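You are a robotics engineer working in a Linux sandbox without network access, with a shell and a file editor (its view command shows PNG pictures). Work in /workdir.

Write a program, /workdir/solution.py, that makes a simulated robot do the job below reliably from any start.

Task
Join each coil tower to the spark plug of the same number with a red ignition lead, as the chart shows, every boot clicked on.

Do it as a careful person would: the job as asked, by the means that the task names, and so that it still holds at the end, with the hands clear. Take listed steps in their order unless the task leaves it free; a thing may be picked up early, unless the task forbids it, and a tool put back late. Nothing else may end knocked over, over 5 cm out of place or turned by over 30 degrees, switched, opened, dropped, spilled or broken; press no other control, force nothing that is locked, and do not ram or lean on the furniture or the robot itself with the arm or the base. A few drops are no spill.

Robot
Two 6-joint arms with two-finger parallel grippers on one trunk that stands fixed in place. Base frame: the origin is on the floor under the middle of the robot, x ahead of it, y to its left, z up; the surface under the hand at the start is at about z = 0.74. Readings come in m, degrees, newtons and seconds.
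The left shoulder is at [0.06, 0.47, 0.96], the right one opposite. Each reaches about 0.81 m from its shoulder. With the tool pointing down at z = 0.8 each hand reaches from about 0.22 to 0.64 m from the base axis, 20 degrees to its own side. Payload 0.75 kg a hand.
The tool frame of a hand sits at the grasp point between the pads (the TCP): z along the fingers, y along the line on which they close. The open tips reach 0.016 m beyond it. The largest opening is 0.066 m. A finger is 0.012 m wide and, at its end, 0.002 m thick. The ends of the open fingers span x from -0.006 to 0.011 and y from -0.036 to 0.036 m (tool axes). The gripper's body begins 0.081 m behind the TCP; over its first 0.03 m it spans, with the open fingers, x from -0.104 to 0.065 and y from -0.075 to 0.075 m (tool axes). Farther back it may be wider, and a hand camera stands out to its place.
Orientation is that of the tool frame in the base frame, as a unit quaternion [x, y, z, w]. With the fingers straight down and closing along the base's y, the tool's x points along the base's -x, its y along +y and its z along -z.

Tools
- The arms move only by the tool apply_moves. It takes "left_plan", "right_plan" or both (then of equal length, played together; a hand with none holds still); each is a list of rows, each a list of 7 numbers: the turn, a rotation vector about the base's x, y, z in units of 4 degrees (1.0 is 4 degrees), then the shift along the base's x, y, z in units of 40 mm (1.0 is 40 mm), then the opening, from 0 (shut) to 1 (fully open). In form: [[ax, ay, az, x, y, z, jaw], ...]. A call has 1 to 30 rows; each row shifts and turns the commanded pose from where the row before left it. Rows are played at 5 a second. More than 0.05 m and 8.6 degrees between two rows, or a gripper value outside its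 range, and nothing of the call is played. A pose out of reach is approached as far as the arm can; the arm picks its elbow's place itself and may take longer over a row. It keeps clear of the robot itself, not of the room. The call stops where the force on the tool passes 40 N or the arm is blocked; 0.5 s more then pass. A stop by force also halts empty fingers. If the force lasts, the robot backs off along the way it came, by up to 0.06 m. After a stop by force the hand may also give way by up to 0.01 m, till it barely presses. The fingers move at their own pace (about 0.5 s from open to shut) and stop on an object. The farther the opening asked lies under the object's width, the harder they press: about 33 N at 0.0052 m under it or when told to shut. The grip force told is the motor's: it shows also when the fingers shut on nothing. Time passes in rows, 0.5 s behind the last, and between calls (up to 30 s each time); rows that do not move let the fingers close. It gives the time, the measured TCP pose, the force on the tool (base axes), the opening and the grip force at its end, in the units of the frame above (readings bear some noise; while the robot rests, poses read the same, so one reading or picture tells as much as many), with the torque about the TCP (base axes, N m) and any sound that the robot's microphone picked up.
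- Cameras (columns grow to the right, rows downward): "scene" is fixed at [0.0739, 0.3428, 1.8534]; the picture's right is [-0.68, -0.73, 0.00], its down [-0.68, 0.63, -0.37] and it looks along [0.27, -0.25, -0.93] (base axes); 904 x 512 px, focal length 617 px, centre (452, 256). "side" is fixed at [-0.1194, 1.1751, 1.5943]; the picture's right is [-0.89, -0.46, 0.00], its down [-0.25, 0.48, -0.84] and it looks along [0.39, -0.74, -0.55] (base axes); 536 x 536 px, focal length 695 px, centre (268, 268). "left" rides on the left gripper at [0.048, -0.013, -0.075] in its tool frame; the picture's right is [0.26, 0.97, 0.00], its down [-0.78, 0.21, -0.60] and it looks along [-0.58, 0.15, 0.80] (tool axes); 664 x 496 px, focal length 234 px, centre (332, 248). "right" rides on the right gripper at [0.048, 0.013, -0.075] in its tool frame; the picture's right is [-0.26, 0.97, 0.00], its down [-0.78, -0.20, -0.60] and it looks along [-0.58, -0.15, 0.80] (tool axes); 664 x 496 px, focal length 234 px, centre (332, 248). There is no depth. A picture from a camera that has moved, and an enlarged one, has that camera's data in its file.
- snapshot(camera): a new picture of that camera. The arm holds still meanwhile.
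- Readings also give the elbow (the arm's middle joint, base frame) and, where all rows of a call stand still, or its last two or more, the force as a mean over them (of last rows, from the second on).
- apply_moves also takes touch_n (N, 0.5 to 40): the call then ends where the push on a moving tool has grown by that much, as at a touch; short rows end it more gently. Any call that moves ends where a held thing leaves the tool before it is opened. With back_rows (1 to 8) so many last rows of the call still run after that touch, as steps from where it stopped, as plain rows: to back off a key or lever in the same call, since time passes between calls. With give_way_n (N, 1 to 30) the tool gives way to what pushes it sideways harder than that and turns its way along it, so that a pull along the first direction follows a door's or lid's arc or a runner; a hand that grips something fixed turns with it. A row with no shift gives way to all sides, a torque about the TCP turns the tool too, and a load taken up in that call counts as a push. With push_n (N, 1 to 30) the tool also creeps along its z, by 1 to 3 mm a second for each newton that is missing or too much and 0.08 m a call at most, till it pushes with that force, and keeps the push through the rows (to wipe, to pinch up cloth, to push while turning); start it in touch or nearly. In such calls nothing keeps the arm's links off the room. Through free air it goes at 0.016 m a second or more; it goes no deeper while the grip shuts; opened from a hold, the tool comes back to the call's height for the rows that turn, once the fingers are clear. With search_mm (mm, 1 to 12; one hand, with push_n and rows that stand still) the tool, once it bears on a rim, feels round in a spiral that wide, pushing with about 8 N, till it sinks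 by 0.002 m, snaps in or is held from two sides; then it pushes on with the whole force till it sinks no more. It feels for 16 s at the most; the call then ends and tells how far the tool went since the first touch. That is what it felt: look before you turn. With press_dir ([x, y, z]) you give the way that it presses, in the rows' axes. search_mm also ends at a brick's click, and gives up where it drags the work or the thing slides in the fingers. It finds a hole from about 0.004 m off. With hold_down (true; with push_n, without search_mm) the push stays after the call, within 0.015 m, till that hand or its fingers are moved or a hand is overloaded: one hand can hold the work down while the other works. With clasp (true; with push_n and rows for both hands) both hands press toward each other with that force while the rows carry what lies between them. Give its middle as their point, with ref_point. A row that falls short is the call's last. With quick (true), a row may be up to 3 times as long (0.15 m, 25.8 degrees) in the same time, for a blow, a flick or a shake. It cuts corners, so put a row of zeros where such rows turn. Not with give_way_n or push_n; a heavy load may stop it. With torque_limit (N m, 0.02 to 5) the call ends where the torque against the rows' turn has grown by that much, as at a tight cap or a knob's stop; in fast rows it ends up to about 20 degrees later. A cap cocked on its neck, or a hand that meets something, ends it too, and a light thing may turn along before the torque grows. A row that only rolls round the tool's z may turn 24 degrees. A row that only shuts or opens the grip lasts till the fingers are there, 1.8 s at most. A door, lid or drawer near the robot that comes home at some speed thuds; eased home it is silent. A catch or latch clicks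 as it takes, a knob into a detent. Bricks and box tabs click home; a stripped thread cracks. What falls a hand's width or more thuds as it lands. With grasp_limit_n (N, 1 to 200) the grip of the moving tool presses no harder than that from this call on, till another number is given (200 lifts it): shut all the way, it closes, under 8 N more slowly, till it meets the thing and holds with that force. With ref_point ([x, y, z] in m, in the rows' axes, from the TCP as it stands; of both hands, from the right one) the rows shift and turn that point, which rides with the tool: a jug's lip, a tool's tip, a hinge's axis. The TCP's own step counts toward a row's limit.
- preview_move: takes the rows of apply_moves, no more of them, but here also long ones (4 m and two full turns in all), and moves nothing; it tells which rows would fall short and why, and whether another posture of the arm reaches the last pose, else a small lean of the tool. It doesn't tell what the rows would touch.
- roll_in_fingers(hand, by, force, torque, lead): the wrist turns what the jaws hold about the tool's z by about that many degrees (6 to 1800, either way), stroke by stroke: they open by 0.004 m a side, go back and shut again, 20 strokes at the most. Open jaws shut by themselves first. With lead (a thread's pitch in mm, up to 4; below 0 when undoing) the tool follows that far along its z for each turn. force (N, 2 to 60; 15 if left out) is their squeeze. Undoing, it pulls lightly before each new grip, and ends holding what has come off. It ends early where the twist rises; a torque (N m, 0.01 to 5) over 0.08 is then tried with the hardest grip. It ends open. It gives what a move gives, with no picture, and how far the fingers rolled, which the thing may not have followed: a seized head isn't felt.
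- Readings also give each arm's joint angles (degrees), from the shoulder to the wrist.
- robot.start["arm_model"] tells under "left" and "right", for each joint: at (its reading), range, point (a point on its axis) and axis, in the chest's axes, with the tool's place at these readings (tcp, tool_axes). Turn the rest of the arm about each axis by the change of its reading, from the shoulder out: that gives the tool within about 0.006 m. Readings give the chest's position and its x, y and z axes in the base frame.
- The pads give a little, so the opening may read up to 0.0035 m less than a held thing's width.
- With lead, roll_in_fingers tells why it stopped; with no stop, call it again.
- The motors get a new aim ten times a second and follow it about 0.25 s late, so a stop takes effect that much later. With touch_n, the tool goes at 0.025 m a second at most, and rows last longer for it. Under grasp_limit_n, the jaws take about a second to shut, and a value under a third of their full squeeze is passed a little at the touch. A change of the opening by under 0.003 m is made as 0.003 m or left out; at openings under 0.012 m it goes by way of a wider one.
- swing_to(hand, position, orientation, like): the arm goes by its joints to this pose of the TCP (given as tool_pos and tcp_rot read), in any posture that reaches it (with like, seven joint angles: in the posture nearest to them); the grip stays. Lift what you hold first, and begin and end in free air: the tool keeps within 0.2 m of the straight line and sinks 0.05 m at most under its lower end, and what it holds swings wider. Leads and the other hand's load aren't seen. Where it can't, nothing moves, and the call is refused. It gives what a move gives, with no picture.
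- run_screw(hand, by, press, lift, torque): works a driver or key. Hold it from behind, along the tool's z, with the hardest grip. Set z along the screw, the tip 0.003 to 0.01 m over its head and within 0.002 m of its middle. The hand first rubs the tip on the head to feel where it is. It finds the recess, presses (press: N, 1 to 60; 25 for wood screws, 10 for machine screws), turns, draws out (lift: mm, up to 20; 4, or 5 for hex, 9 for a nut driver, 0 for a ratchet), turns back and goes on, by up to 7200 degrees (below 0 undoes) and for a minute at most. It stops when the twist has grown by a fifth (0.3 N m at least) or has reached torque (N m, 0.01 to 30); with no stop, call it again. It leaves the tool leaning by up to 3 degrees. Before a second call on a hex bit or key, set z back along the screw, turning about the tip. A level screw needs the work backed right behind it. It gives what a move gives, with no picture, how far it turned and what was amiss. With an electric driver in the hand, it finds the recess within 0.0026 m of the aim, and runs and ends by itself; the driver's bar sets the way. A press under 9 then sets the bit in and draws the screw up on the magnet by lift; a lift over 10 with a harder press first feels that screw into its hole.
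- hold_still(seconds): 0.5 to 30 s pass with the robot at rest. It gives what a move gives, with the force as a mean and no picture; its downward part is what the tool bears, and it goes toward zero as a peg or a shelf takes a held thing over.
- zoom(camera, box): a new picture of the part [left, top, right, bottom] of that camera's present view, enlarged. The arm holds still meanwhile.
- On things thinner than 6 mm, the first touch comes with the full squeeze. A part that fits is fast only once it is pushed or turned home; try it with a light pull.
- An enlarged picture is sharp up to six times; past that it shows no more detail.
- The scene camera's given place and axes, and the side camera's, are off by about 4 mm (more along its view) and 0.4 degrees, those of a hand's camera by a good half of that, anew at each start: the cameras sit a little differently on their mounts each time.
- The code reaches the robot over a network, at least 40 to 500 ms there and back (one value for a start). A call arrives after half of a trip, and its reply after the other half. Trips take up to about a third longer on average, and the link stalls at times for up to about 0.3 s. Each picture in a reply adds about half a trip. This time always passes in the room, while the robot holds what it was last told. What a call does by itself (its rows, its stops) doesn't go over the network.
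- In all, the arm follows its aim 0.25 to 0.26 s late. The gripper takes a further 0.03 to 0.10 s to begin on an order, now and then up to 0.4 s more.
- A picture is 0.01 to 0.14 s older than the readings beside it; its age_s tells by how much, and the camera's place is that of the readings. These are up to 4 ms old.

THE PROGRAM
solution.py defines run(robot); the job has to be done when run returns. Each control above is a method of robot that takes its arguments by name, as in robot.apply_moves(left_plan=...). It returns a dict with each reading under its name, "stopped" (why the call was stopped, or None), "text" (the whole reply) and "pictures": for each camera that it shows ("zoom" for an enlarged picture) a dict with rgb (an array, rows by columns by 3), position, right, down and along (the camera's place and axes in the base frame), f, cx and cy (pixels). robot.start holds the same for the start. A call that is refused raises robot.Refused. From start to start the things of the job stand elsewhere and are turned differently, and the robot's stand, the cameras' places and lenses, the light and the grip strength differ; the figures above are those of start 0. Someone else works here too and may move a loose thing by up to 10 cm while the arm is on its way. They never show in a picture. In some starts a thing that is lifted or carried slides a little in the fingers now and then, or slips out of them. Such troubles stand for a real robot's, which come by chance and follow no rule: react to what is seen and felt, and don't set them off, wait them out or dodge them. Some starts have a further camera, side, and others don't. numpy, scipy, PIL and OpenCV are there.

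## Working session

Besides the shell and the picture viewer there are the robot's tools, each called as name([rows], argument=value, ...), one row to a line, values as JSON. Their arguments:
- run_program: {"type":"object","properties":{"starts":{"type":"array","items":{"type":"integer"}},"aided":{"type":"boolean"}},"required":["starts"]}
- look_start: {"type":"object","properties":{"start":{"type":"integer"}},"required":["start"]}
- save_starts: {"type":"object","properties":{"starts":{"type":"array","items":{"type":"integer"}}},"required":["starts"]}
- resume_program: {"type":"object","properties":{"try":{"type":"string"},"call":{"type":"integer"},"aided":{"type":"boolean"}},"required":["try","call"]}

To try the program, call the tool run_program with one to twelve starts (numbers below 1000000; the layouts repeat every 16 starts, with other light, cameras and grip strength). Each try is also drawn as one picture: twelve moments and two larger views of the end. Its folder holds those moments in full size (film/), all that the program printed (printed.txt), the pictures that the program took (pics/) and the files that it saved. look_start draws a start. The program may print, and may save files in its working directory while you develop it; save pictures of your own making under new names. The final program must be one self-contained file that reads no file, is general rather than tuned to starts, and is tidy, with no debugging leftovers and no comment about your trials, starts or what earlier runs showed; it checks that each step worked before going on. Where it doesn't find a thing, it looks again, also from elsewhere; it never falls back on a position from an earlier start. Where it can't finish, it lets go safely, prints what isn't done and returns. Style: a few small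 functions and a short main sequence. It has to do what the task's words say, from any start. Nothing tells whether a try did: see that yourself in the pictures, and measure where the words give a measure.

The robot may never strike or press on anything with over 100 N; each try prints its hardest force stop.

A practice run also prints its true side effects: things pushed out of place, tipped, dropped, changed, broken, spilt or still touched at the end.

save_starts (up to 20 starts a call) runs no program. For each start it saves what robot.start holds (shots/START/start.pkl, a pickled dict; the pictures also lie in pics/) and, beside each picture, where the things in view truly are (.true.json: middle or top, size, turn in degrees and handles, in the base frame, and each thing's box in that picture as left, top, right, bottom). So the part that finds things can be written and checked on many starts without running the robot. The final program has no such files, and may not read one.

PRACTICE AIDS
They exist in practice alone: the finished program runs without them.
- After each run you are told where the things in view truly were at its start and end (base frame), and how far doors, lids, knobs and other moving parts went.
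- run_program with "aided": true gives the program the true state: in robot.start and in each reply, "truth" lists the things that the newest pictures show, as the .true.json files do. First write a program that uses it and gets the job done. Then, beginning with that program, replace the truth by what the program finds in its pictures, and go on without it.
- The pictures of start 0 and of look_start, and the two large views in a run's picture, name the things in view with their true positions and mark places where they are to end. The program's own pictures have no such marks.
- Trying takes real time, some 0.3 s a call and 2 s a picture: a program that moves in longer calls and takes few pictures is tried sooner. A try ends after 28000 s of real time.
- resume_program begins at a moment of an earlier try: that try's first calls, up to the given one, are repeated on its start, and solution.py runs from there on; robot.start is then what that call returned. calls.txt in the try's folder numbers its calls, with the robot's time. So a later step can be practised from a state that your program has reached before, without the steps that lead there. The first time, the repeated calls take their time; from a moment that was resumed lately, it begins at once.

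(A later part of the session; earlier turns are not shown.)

View /workdir/pics/m.png

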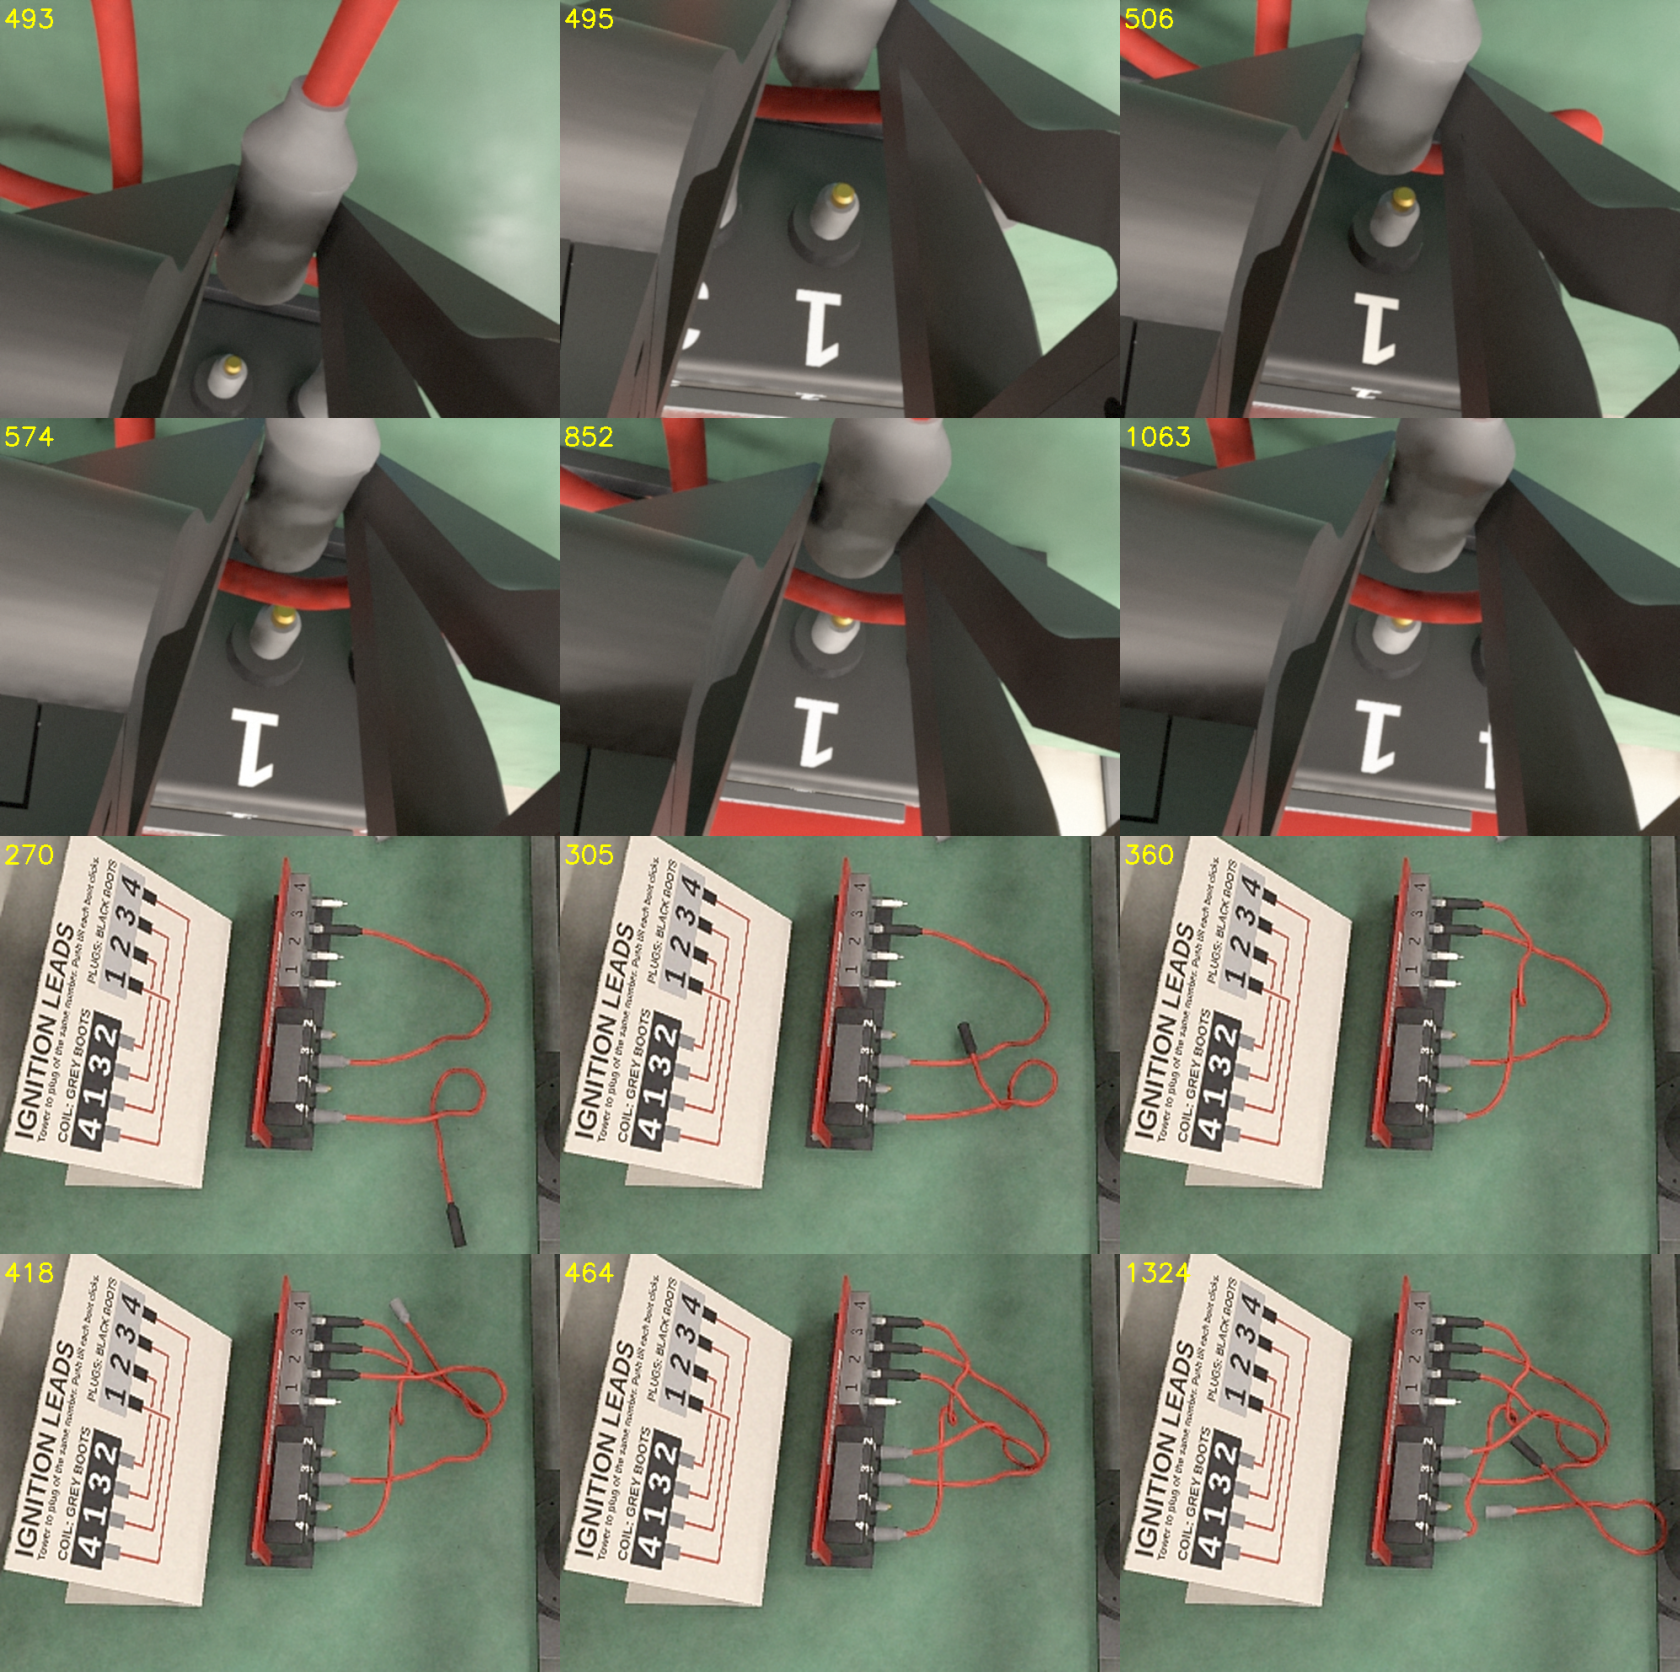

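```bash
cd /workdir && md5sum solution.py dev/final_ctx10b.py && wc -l src/* && cat src/70_steps.py
```

```text
bb257c839c66c9cce47f3838d3cc6680  solution.py
bb257c839c66c9cce47f3838d3cc6680  dev/final_ctx10b.py
   15 src/00_head.py
  219 src/10_vision.py
   79 src/20_models.py
  204 src/30_hand.py
  145 src/40_rig.py
  145 src/50_overview.py
  177 src/60_plan.py
  250 src/70_steps.py
  155 src/90_main.py
 1389 total


# ---------------------------------------------------------------- handling a boot

DRAG_HEIGHT, CARRY_HEIGHT, HANGING_HEIGHT = 0.8, 0.845, 1.33
CLEAR_DEPTH, THREADED = -0.08, 0.0065
LOOSE, LEAD_GRIP = 0.03, 0.0003
MOST_PUSH, MOST_PULL = 44, 20


def red_pixels(picture):
    rgb = picture.blurred(0.8)
    return cv2.blur(np.float32(rgb[..., 1] < 0.7 * rgb[..., 0] - 8), (9, 9)) > 0.05


def find_boot(hand, view, boot):
    """A boot's exact pose, seen from the hand over it, and whether a lead runs over it or close by."""
    shape, half = boot_shape(boot.kind), boot.kind.length / 2
    middle = ahead(boot.pose, -half)
    picture, hidden = hand.look(middle[:3, 3], 1.8)
    leads, found = red_pixels(picture), []
    for height, pitch in product((0, 0.01, 0.02, 0.03, 0.04), (-14, 0, 14)):
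        pose = frame(view.at_level(middle[:3, 3], middle[2, 3] + height), middle[:3, :3] @ heading(0, pitch))
        poses = ahead(pose_grid(pose, 0.012 * np.eye(3)[:2], 2 * MM, range(-15, 16, 5)), half)
        found.append(search(shape, poses, picture, hidden | leads, picture.f / 100, 100))
    found.sort(key=lambda option: -option[1])
    fit = max((refine(shape, pose, picture, hidden | leads, [5 * MM] * 4 + [8, 6]) for pose, _ in found[:4]),
              key=lambda fit: fit.share)
    room = Part(block((-boot.kind.hold / MM - 12, 0), (-20, 20), (0, 40)), None, "room")
    crowded = leads[cover([room], fit.pose, picture)].mean() > 0.02
    note("fit", "lying", shape, boot.pose, found[0][1], fit, picture, hidden | leads, crowded)  # DEV
    if fit.share < 0.55 or found[0][1] < 0.35:
        raise Trouble("the boot is not where it was seen")
    return fit.pose, crowded


def find_held(hand, kind, held):
    """A held boot's exact pose in the tool's frame."""
    shape, guess, pad = boot_shape(kind, hand.opening), hand.pose @ held, place(hand.pose, PAD)
    picture, hidden = hand.look(place(guess, [-kind.length / 2, 0, 0]), 2.5)
    fits = []
    for angle in range(-18, 19, 6):
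        tilted = frame(pad, turn(guess[:3, 1] * np.radians(angle))) @ frame(-pad) @ guess
        poses = pose_grid(tilted, [guess[:3, 0] * 0.014, guess[:3, 2] * 0.008], MM)
        pose, _ = search(shape, poses, picture, hidden, picture.f / 130, 150)
        fits.append(refine(shape, pose, picture, hidden, [4 * MM, MM, 3 * MM, 0.01, 4, 1.5]))
    fit = max(fits, key=lambda fit: fit.share)
    body = cover(shape[:2], fit.pose, picture) & ~hidden
    note("fit", "held", shape, guess, 0, fit, picture, hidden, round((red_pixels(picture) & body).sum() / (1 + body.sum()), 2))  # DEV
    if fit.share < 0.45 or (red_pixels(picture) & body).sum() > 0.3 * body.sum():
        raise Trouble("the boot does not lie right in the fingers")
    return inv(hand.pose) @ fit.pose


def part_leads(hand, tool):
    """Comes down onto a boot with the fingers together and opens them there, to push other leads aside."""
    hand.grip(0.002)
    for height in (0.04, 0.021):
        hand.move(raised(tool, height), 0.008)
    hand.grip(LOOSE)


def grip_boot(rig, view, grasp):
    hand, boot = grasp.hand, grasp.errand.boot
    pose, crowded = find_boot(hand, view, boot)
    exact = pose @ inv(boot.pose) @ grasp.tool
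    tool = exact if can_take(hand, rig, exact, 0) else frame(exact[:3, 3], grasp.tool[:3, :3])
    if not can_take(hand, rig, tool, 0):
        raise Trouble("the boot lies out of the hand's way")
    if crowded:
        part_leads(hand, tool)
    hand.touch_down(tool)
    note("pose", "down", hand, tool)  # DEV
    hand.grip(0)


def grip_lead(rig, grasp):
    """Grips a lead and draws its boot out from under whatever lies over it."""
    hand = grasp.hand
    hand.touch_down(grasp.tool)
    note("pose", "down", hand, grasp.tool)  # DEV
    hand.grip(0)
    out = raised(ahead(hand.pose @ grasp.held, -grasp.errand.boot.kind.length) @ inv(grasp.held), 0.025)
    if can_take(hand, rig, out, 0):
        hand.move(out, 0.008)


def carry_height(grasp):
    return DRAG_HEIGHT if grasp.back > STUB else CARRY_HEIGHT


def pick(rig, view, grasp):
    """Lifts a boot, by itself or by its lead. A place where that fails is remembered."""
    hand = grasp.hand
    rig.misses.append(grasp.tool[:3, 3])
    hand.jaw = LOOSE / FULL_OPENING
    hand.come_over(hover_pose(grasp.tool))
    hand.move(hover_pose(grasp.tool), 0.02)
    if grasp.back:
        grip_lead(rig, grasp)
    else:
        grip_boot(rig, view, grasp)
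    hand.rise(carry_height(grasp))
    note("pose", "lifted", hand, grasp.tool)  # DEV
    thinnest, thickest = (LEAD_GRIP, 0.009) if grasp.back else (0.008, 2 * grasp.errand.boot.kind.radius + 0.002)
    if not thinnest < hand.opening < thickest:
        raise Trouble("the grasp failed")
    rig.misses.pop()


def drawn_back(rig, pose):
    """A pose brought straight back from among the posts or from beside the rig."""
    return frame(rig.pose[:3, 0] * min(0, CLEAR_DEPTH - rig.local(pose)[0])) @ pose


def haul(hand, route):
    for pose in route:
        if norm(hand.reading("force")) > MOST_PULL:
            raise Trouble("the lead is caught")
        hand.move(pose, 0.02)


def carry(rig, grasp, goal, anchored):
    """Takes a boot round the rig's corner and along its front, to a place over a goal."""
    hand, goal = grasp.hand, raised(goal, carry_height(grasp) - goal[2, 3])
    corner = drawn_back(rig, hand.pose)
    way = goal[:3, 3] - corner[:3, 3]
    axes = heading(trailing_yaw(way[1]) - yaw_of((goal @ grasp.held)[:3, 0])) @ goal[:3, :3]
    route = [frame(corner[:3, 3] + share * way, axes) for share in (0.1, 0.7)]
    if anchored or grasp.back or not all(can_take(hand, rig, pose, 0) for pose in route):
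        route = [corner]
    haul(hand, route + [goal])


def hoist(rig, hand, goal):
    """Lifts a lead by its boot till it hangs free of the others, lets it down on the hand's side, and goes to a goal."""
    route = [drawn_back(rig, hand.pose)]
    for share, lift in ((0, 0.2), (0, 0.4), (0.1, 0.6), (0.2, 0.8), (0.3, 1), (1, 1), (1.1, 0.5), (1.1, 0.15)):
        y = route[0][1, 3] + share * (0.35 * hand.side - route[0][1, 3])
        spot = np.array([0.36, y, CARRY_HEIGHT + lift * (HANGING_HEIGHT - CARRY_HEIGHT)])
        route.append(tool_pose(spot, lift * yaw_of(spot - hand.shoulder), PITCH + 50 * lift))
    haul(hand, route + [raised(goal, CARRY_HEIGHT - goal[2, 3])])


def release(hand):
    hand.grip(LOOSE)
    hand.move(hand.pose @ frame([0, 0, -0.045]), 0.01)
    hand.jaw = 1.0


def aim(hand, rig, post, held):
    """Brings a boot close before its post and trims the hand's pose by the view past it."""
    hand.move(frame([0, -0.008 * hand.side, 0]) @ post.tool_for(hand, held, -0.025), 0.008)
    picture, hidden = hand.look(place(post.pose, [0, 0, 0.005]), 2.5)
    hidden |= cover(boot_shape(post.kind), hand.pose @ held, picture, 6)
    fit = refine(rig.shape(), rig.pose, picture, hidden, [3 * MM] * 3 + [0.3] * 3)
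    note("aim", rig, post, fit, picture, hidden)  # DEV
    if fit.share > 0.35:
        hand.trim = hand.error(fit.pose, rig.pose)


def push_home(hand, post, held):
    """Presses a boot along its post ever harder, till it has clicked, has missed the post or slides in the fingers."""
    axis = post.pose[:3, 0]
    depths = [post.depth(hand.pose @ held)] * 2
    with suppress(Trouble):
        for force in np.minimum(np.arange(2, 62, 2), MOST_PUSH):
            last = hand.snapped
            hand.exert((force - 2 * last) * axis, (depths[-1] - depths[-2]) * axis)
            note("push", force, hand, post, held)  # DEV
            depths.append(post.depth(hand.pose @ held))
            if last or (force >= 10 and depths[-1] < THREADED) or depths[-1] > post.kind.seat + 0.004:
                break
            if force > 16 and -hand.reading("force") @ axis < 10:  # the robot has given way
                hand.lead = np.zeros(6)
    post.booted = hand.snapped or post.depth(hand.pose @ held) > THREADED
    with suppress(Trouble):
        hand.exert(0 * axis)
    note("push", 0, hand, post, held)  # DEV


def seat(hand, rig, post, held):
    for _ in range(3):
        hand.trim = np.zeros(6)
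        hand.move(post.tool_for(hand, held, -0.07), 0.01)
        held = find_held(hand, post.kind, held)
        aim(hand, rig, post, held)
        for depth in (-0.012, -0.006, 0, 0.005):
            hand.move(post.tool_for(hand, held, depth), 0.004)
        push_home(hand, post, held)
        if post.booted:
            return
    raise Trouble(f"the boot does not go onto {post}")


def take_on_post(hand, tool):
    """Grips a boot that is on its post."""
    hand.jaw = LOOSE / FULL_OPENING
    hand.come_over(tool @ frame([0, 0, -0.045]))
    for height in (0.045, 0.02, 0.008, 0.001):
        hand.move(tool @ frame([0, 0, -height]), 0.01)
    hand.grip(0)


def press_on(post):
    """Takes a boot that has stuck on its post by the tail, where it cannot slide, and presses it home."""
    hand, held = post.hands[0], ahead(usual_hold(post.kind), post.kind.length - post.kind.hold + 0.003)
    take_on_post(hand, post.tool_for(hand, held, post.kind.seat - 0.007))
    if hand.opening < LEAD_GRIP:
        post.booted = False
        raise Trouble(f"there is no boot on {post}")
    push_home(hand, post, held)
    release(hand)


def pull_off(hand, post, held):
    """Pulls a held boot ever harder, till it pops off its post or slides out of the fingers."""
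    axis, depths = post.pose[:3, 0], [post.depth(hand.pose @ held)] * 2
    for step in range(18):
        hand.exert(-min(4 + 3 * step, 37) * axis, (depths[-1] - depths[-2]) * axis)
        note("push", -step, hand, post, held)  # DEV
        depths.append(post.depth(hand.pose @ held))
        if hand.hears("pop"):
            post.booted, post.clicked, post.pulls = False, False, post.pulls + 1
            return hand.exert(0 * axis, -0.06 * axis)
        if hand.opening < 0.012:
            break
    hand.exert(0 * axis)
    release(hand)
    raise Trouble(f"the boot does not come off {post}")


def set_down(hand, rig):
    """After a mishap: brings what the hand still holds down to the table, clear of the rig."""
    hand.rise(TABLE + POST_HEIGHT)
    x, y, z = hand.pose[:3, 3]
    hand.move(drawn_back(rig, hand.pose if z < 0.9 else tool_pose([x, y, CARRY_HEIGHT], 0, PITCH)), 0.015)
    hand.touch_down(raised(hand.pose, TABLE + 0.022 - hand.pose[2, 3]))


def withdraw(hand, rig):
    """Leaves a hand empty and parked, whatever it was doing."""
    if hand.jaw == 0 and hand.opening > LEAD_GRIP:
        with suppress(Trouble):
            set_down(hand, rig)
    for _ in range(3):
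        with suppress(Trouble):
            if hand.jaw == 0:
                release(hand)
            return hand.park()
```

```bash
cd /workdir && cat src/00_head.py src/30_hand.py src/90_main.py && cat mk.sh
```

```text
"""Joins each coil tower to the spark plug of the same number with an ignition lead."""
from collections import deque, namedtuple
from contextlib import suppress
from itertools import permutations, product

import cv2
import numpy as np
from numpy.linalg import inv, norm
from scipy.optimize import linear_sum_assignment
from scipy.spatial.transform import Rotation

MM = 0.001
EDGE_NOISE = 2.0




# ---------------------------------------------------------------- hands

DOWN = frame(axes=np.diag([-1.0, 1, -1]))
FULL_OPENING, WRIST, LINK, REACH = 0.066, 0.2, 0.303, 0.57
JOINT_STIFFNESS, MOST_BEND = np.array([78, 210, 1, 235, 60, 100, 10]), np.radians(6.7)  # N m a radian
OFFSET_DOUBT = np.diag(np.r_[np.radians([2] * 7), [3 * MM] * 3] ** 2)
SIGHT_DOUBT = np.diag(np.r_[[1.5 * MM] * 3, np.radians([0.4] * 3)] ** 2)


class Trouble(Exception):
    """A step did not work."""


def tool_pose(position, yaw=0.0, pitch=0.0, roll=0.0):
    """The fingers point down, then forward by pitch, then to the left by roll."""
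    return frame(position, heading(yaw, pitch, roll)) @ DOWN


def raised(pose, height):
    return frame([0, 0, height]) @ pose


def ahead(pose, distance):
    return pose @ frame([distance, 0, 0])


def fixed_cameras(robot):
    return [camera for camera in ("scene", "side") if camera in robot.start["pictures"]]


def snapshot(robot, camera):
    return Picture(robot.snapshot(camera=camera)["pictures"][camera])


def enlarged(robot, camera, lens, pixel, zoom):
    half = lens.size / zoom / 2
    centre = np.clip(pixel, half, lens.size - half)
    box = [int(value) for value in np.r_[centre - half, centre + half]]
    return Picture(robot.zoom(camera=camera, box=box)["pictures"]["zoom"])


class Hand:
    """One hand. Its readings lie off the truth by offsets of the joints, which are learnt from views of the rig."""

    def __init__(self, robot, name):
        self.robot, self.name, self.reply, self.snapped = robot, name, robot.start, False
        self.side = 1 if name == "left" else -1
        self.shoulder = np.array([0.06, 0.47 * self.side, 0.96])
        self.jaw, self.lead, self.trim = min(1.0, self.opening / FULL_OPENING), np.zeros(6), np.zeros(6)
        self.offsets, self.doubt = np.zeros(10), OFFSET_DOUBT
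        self.model = robot.start["arm_model"][name]
        self.lens = Picture(robot.start["pictures"][name])
        self.mount = self.find_mount()

    def reading(self, key):
        return np.array(self.reply[f"{self.name}_{key}"])

    @property
    def read_pose(self):
        return frame(self.reading("tool_pos"), Rotation.from_quat(self.reading("tcp_rot")).as_matrix())

    @property
    def slopes(self):
        """How the tool shifts and turns with each joint's offset, and with a shift of the whole arm."""
        return np.c_[self.links()[1].T, np.eye(6, 3)]

    @property
    def bias(self):
        return self.slopes @ self.offsets + self.trim

    @property
    def pose(self):
        return moved(self.read_pose, self.bias)

    @property
    def opening(self):
        return float(self.reading("gripper_width"))

    def stretch(self, pose):
        """The distance from the shoulder to the wrist with the tool at a pose."""
        return norm(place(pose, [0, 0, -WRIST]) - self.shoulder)

    def wrist_bend(self, pose):
        """How far the tool points down from the line of the forearm. Near 0 the wrist spins round."""
        way = place(pose, [0, 0, -WRIST]) - self.shoulder
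        out = unit(way * [1, 1, 0])
        forearm = np.arctan2(-way[2], way @ out) + np.arccos(min(1, norm(way) / (2 * LINK)))
        return np.degrees(np.arctan2(-pose[2, 2], pose[:3, 2] @ out) - forearm)

    def twist(self, pose):
        """The tool's yaw from the arm's own bearing: about what the last joint has to turn."""
        return (yaw_of(pose[:3, 1]) - yaw_of(pose[:3, 3] - self.shoulder) + 90) % 360 - 180

    def unwound_yaw(self, pose):
        return yaw_of(pose[:3, 3] - self.shoulder) + self.twist(pose)

    def links(self, bend=0):
        """The tool's pose with the joints bent from their readings, and how it moves for a turn of each."""
        pose, axes, points = np.eye(4), [], []
        angles = np.radians(self.reading("joint angles") - self.model["at"]) + bend
        for axis, point, angle in zip(np.array(self.model["axis"]), np.array(self.model["point"]), angles):
            axes.append(pose[:3, :3] @ axis)
            points.append(place(pose, point))
            pose = pose @ frame(point, turn(axis * angle)) @ frame(-point)
        pose = pose @ frame(self.model["tcp"])
        return pose, np.c_[np.cross(axes, pose[:3, 3] - points), axes]

    def find_mount(self):
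        """The camera's true pose in the tool's frame, from where it sees the fingers."""
        fingers = finger_shapes(self.opening)
        tool, _ = search(fingers, pose_grid(self.pose, 6 * MM * np.eye(3), MM), self.lens, blur=3)
        fit = refine(fingers, tool, self.lens, None, [3 * MM] * 3 + [0.4] * 3, (5, 4, 3, 3), self.pose)
        return inv(fit.pose) @ self.lens.pose

    def look(self, point, zoom):
        """An enlarged picture round a point, and the pixels in it that the fingers hide."""
        self.lens.pose = self.pose @ self.mount
        picture = enlarged(self.robot, self.name, self.lens, self.lens.pixels(point), zoom)
        picture.pose = self.lens.pose
        return picture, cover(finger_shapes(self.opening), self.pose, picture, int(picture.f / 90))

    def error(self, seen, true):
        """How far the hand is from where it is thought to be, if a thing is seen off its true pose."""
        return gap(self.pose, true @ inv(seen) @ self.pose)

    def learn(self, error):
        gain = self.doubt @ self.slopes.T @ inv(self.slopes @ self.doubt @ self.slopes.T + SIGHT_DOUBT)
        self.offsets, self.doubt = self.offsets + gain @ error, self.doubt - gain @ self.slopes @ self.doubt

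    def hears(self, sound):
        return sound in str(self.reply.get("heard"))

    def order(self, control, **arguments):
        try:
            self.reply = control(**arguments)
        except self.robot.Refused as refusal:
            raise Trouble(refusal) from refusal
        self.snapped = self.hears("snap") or (self.snapped and not self.hears("pop"))
        if self.reply["stopped"]:
            self.lead = np.zeros(6)
            raise Trouble(self.reply["stopped"])

    def play(self, steps, **options):
        """Plays steps of shift (m) and turn (radians)."""
        rows = [[*np.degrees(step[3:]) / 4, *step[:3] / 0.04, self.jaw] for step in steps]
        self.order(self.robot.apply_moves, **{f"{self.name}_plan": np.array(rows).tolist()}, **options)

    def move(self, goal, pace=0.03):
        """Goes straight to a pose, by no more than pace metres a row."""
        target = moved(goal, -self.bias)
        way = gap(self.read_pose, target)
        spin = np.radians(self.unwound_yaw(goal) - self.unwound_yaw(self.pose))
        count = int(np.ceil(max(norm(way[:3]) / pace, norm(way[3:]) / min(4 * pace, 0.14), 0.5)))
        if abs(spin) > 2 or count > 30:
            self.move(moved(self.pose, np.r_[way[:3], [0, 0, spin] if abs(spin) > 2 else way[3:]] / 2), pace)
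            return self.move(goal, pace)
        self.play([way / count] * count)
        if norm(gap(self.read_pose, target) * np.repeat([1, WRIST], 3)) > 0.05:
            raise Trouble(f"the {self.name} hand falls short")

    def grip(self, opening):
        self.jaw = min(1.0, opening / FULL_OPENING)
        self.play([np.zeros(6)])

    def exert(self, force, shift=(0, 0, 0)):
        """Sets the command as far ahead of a tool that is held up as the soft joints need for a force."""
        pose, levers = self.links()
        lead = gap(pose, self.links(np.clip(levers[:, :3] @ force / JOINT_STIFFNESS, -MOST_BEND, MOST_BEND))[0])
        way, self.lead = lead - self.lead + np.r_[shift, 0, 0, 0], lead
        count = 2 + int(norm(way[:3]) / 0.015)
        self.play([way / count] * count)

    def touch_down(self, pose):
        """Sinks to a pose; where that is on the table, it feels its way over the last stretch."""
        self.move(raised(pose, 0.022), 0.01)
        self.move(raised(pose, 0.008), 0.005)
        if pose[2, 3] > TABLE + 0.03:
            return self.move(raised(pose, -0.003), 0.004)
        with suppress(Trouble):
            self.play([np.zeros(6)] * 8, push_n=2, press_dir=[0, 0, -1])

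    def rise(self, height):
        if self.pose[2, 3] < height - 0.01:
            self.move(raised(self.pose, height - self.pose[2, 3]), 0.02)

    def come_over(self, pose):
        """Goes to a place over a pose, by a way that keeps clear of the rig and the shoulder."""
        self.rise(0.92)
        if (self.pose[0, 3] < 0.2) != (pose[0, 3] < 0.2) and max(abs(self.pose[1, 3]), abs(pose[1, 3])) > 0.3:
            self.move(tool_pose([0.3, 0.25 * self.side, 0.97], 0, 15), 0.04)
        self.move(raised(pose, max(0, 0.92 - pose[2, 3])), 0.04)

    def park(self):
        """Goes out of the way of the other hand and of the scene camera, and turns a flipped forearm back."""
        rest = tool_pose([0.06, 0.2 * self.side, 1.0], 0, 10)
        if abs(self.reading("joint angles")[4]) > 100:
            with suppress(Trouble):
                self.rise(0.98)
            self.order(self.robot.swing_to, hand=self.name, position=rest[:3, 3].tolist(), like=self.model["at"],
                       orientation=Rotation.from_matrix(rest[:3, :3]).as_quat().tolist())
        if norm(gap(self.pose, rest)[:3]) > 0.04:
            self.come_over(rest)


# ---------------------------------------------------------------- the job

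STRAY_COST, RESTING_COST, SURE_MARGIN = 45, 15, 12
PATIENCE, MOST_IDLE, MOST_STEPS = 5, 14, 70


def quarters(robot, hands):
    """The scene camera's view in four enlarged parts, each with the pixels that the hands hide."""
    lens = Picture(robot.start["pictures"]["scene"])
    pictures = [enlarged(robot, "scene", lens, lens.size * middle, 2) for middle in product((0.25, 0.75), repeat=2)]
    grippers = [Part(place(hand.pose, GRIPPER), None, "gripper") for hand in hands]
    return [(picture, cover(grippers, np.eye(4), picture, 16)) for picture in pictures]


def peek(hand, rig):
    """A hand's view of the table round its end of the rig."""
    spot = place(rig.pose, [0.06, 0.24 * hand.side, -POST_HEIGHT])
    hand.jaw = 1.0
    hand.come_over(tool_pose(spot + [-0.1, 0, 0.2], 0, 15))
    view = hand.look(spot, 1.5)
    hand.park()
    return view


def survey(robot, hands, rig):
    """A map of the table. Where boots are missing, the hands fill in what the rig hides."""
    view = Overview(quarters(robot, hands), rig)
    if len(view.boots) < sum(not post.booted for post in rig.posts):
        peeks = [peek(hand, rig) for hand in hands]
        view = Overview(quarters(robot, hands) + peeks, rig)
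    note("view", view, robot)  # DEV
    return view


def rests(boot, boots):
    return any(norm(gap(boot.pose, other.pose)[:2]) < 0.006 for other in boots)


def partner(rig, view, anchor, kind):
    """The loose boot on the lead that hangs from a post, if it shows, and the boots that it might belong to instead.
    Another lead's boot that still rests where it did before this lead was begun is less likely."""
    count = len(rig.open_pairs())
    rivals = [boot for boot in view.boots if boot.kind is anchor.kind][:count - 1]
    ends, boots = [Boot(anchor.kind, anchor.seated)] + rivals, [boot for boot in view.boots if boot.kind is kind]
    costs = np.array([view.links(end, boots) for end in ends])
    costs[0] += [RESTING_COST * rests(boot, rig.resting.get(count, ())) for boot in boots]
    gains, totals = np.minimum(costs[1:] - STRAY_COST, 0), []
    for index, cost in enumerate([*costs[0], STRAY_COST * (3 if len(boots) >= count else 1)]):
        others = gains[:, np.arange(len(boots)) != index]
        totals.append(cost + others[linear_sum_assignment(others)].sum())
    note("partner", view, ends, boots, costs, totals)  # DEV
    best, unsure = np.argmin(totals), sum(total < min(totals) + SURE_MARGIN for total in totals) > 1
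    if best == len(boots) or (unsure and len(ends) < count):
        return None, []
    return boots[best], [rivals[row] for row in gains[:, best].argsort() if unsure and gains[row, best] < 0]


def move_boot(rig, view, grasp, idle, anchor=None):
    """Seats a boot on its post, or lays it where that can be done next."""
    hand, post = grasp.hand, grasp.errand.post
    goal = post.tool_for(hand, grasp.held, -0.07) if grasp.seats else choose_place(rig, view, grasp, anchor, idle)
    note("goal", grasp, post, goal)  # DEV
    pick(rig, view, grasp)
    carry(rig, grasp, goal, anchor)
    if grasp.seats:
        seat(hand, rig, post, grasp.held)
    else:
        hand.touch_down(goal)
    release(hand)


def lay_anew(rig, view, grasp, aside=True):
    """Takes a lead that gives trouble off the table or its post, and lays it down afresh, aside or before the rig."""
    hand, post = grasp.hand, grasp.errand.post
    wish = place(rig.pose, [-0.04, 0.44 * hand.side * aside, 0])
    goal = choose_place(rig, view, grasp._replace(errand=grasp.errand._replace(wish=wish)), None, 0)
    note("goal", grasp._replace(seats=False), post, goal)  # DEV
    if post.booted:
        take_on_post(hand, grasp.tool)
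        pull_off(hand, post, grasp.held)
    else:
        pick(rig, view, grasp)
    rig.resting.clear()
    hoist(rig, hand, goal)
    hand.touch_down(goal)
    release(hand)


def begin_lead(hands, rig, view, idle):
    """Moves a boot of a loose lead."""
    count = len(rig.open_pairs())
    for lead, pair in rank_leads(rig, view, idle):
        options = []
        for errand in first_errands(rig, lead, pair):
            options += grasps(hands, errand, [*boot_spots(view, errand.boot), *lead_spots(view, errand.boot, 0.2)], idle)
        grasp = best_grasp(rig, options)
        if grasp:
            rig.resting[count] = [boot for boot in rig.resting.get(count, view.boots) if not rests(boot, lead)]
            if (idle + 1) % PATIENCE or grasp.back:
                return move_boot(rig, view, grasp, idle)
            return lay_anew(rig, view, grasp, aside=grasp.hand.side == grasp.errand.boot.kind.side)
    raise Trouble("no lead is to be had")


def finish_lead(hands, rig, view, anchor, idle):
    """Seats the loose boot of the lead that hangs from a post. Another lead that this boot might belong to is
    lifted away first. Where nothing helps, the lead is taken off its post again."""
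    boot, rivals = partner(rig, view, anchor, next(kind for kind in KINDS if kind is not anchor.kind))
    if boot and idle < PATIENCE:
        boot = rivals[0] if rivals else boot
        free = [post for post in rig.posts if post.kind is boot.kind and not post.booted]
        post = next(post for post in free if rivals or post.number == anchor.number)
        grasp = best_grasp(rig, grasps(hands, Errand(boot, post), [*boot_spots(view, boot), *lead_spots(view, boot, STUB)], idle))
        if grasp:
            return lay_anew(rig, view, grasp) if rivals else move_boot(rig, view, grasp, idle, anchor)
    hand, held = anchor.hands[0], usual_hold(anchor.kind)
    errand = Errand(Boot(anchor.kind, anchor.seated), anchor)
    return lay_anew(rig, view, Grasp(hand, errand, anchor.tool_for(hand, held, anchor.kind.seat), held, 0, False))


def advance(robot, hands, rig, idle):
    """Does the next step of the job; idle counts the steps since a boot last went on or off."""
    stuck = [post for post in rig.posts if post.booted and not post.clicked]
    anchors = [post for pair in rig.open_pairs() for post in pair.values() if post.booted]
    if not rig.posts:
        rig.find(robot, hands)
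    elif not rig.posts[0].number:
        rig.read(hands)
    elif stuck:
        press_on(stuck[0])
    elif anchors:
        finish_lead(hands, rig, survey(robot, hands, rig), anchors[0], idle)
    else:
        begin_lead(hands, rig, survey(robot, hands, rig), idle)


def run(robot):
    hands, rig = [Hand(robot, name) for name in ("left", "right")], Rig()
    state, idle = None, 0
    for step in range(MOST_STEPS + 1):
        for hand in hands:
            withdraw(hand, rig)
        rig.check(robot, hands)
        before, state = state, [(post.number, post.booted, post.clicked) for post in rig.posts]
        idle = idle + 1 if state == before else 0
        missing = [str(post) for post in rig.posts if not post.clicked] if rig.posts else ["any post"]
        if not missing or idle == MOST_IDLE or step == MOST_STEPS:
            break
        try:
            advance(robot, hands, rig, idle)
        except Trouble as trouble:
            print(trouble)
    print("Not done: no boot is clicked onto " + ", ".join(missing) if missing else "All four leads are clicked on.")
#!/bin/sh
# mk.sh eN : dev build with logger ; mk.sh : final build
cd /workdir
if [ -n "$1" ]; then cat src/*.py | sed 's/^def run(robot):/def real_run(robot):/' > solution.py; cat dev/logger.py dev/$1.py >> solution.py; else cat src/*.py | grep -v "# DEV$" > solution.py; fi
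python3 -m py_compile solution.py && wc -l solution.py
```

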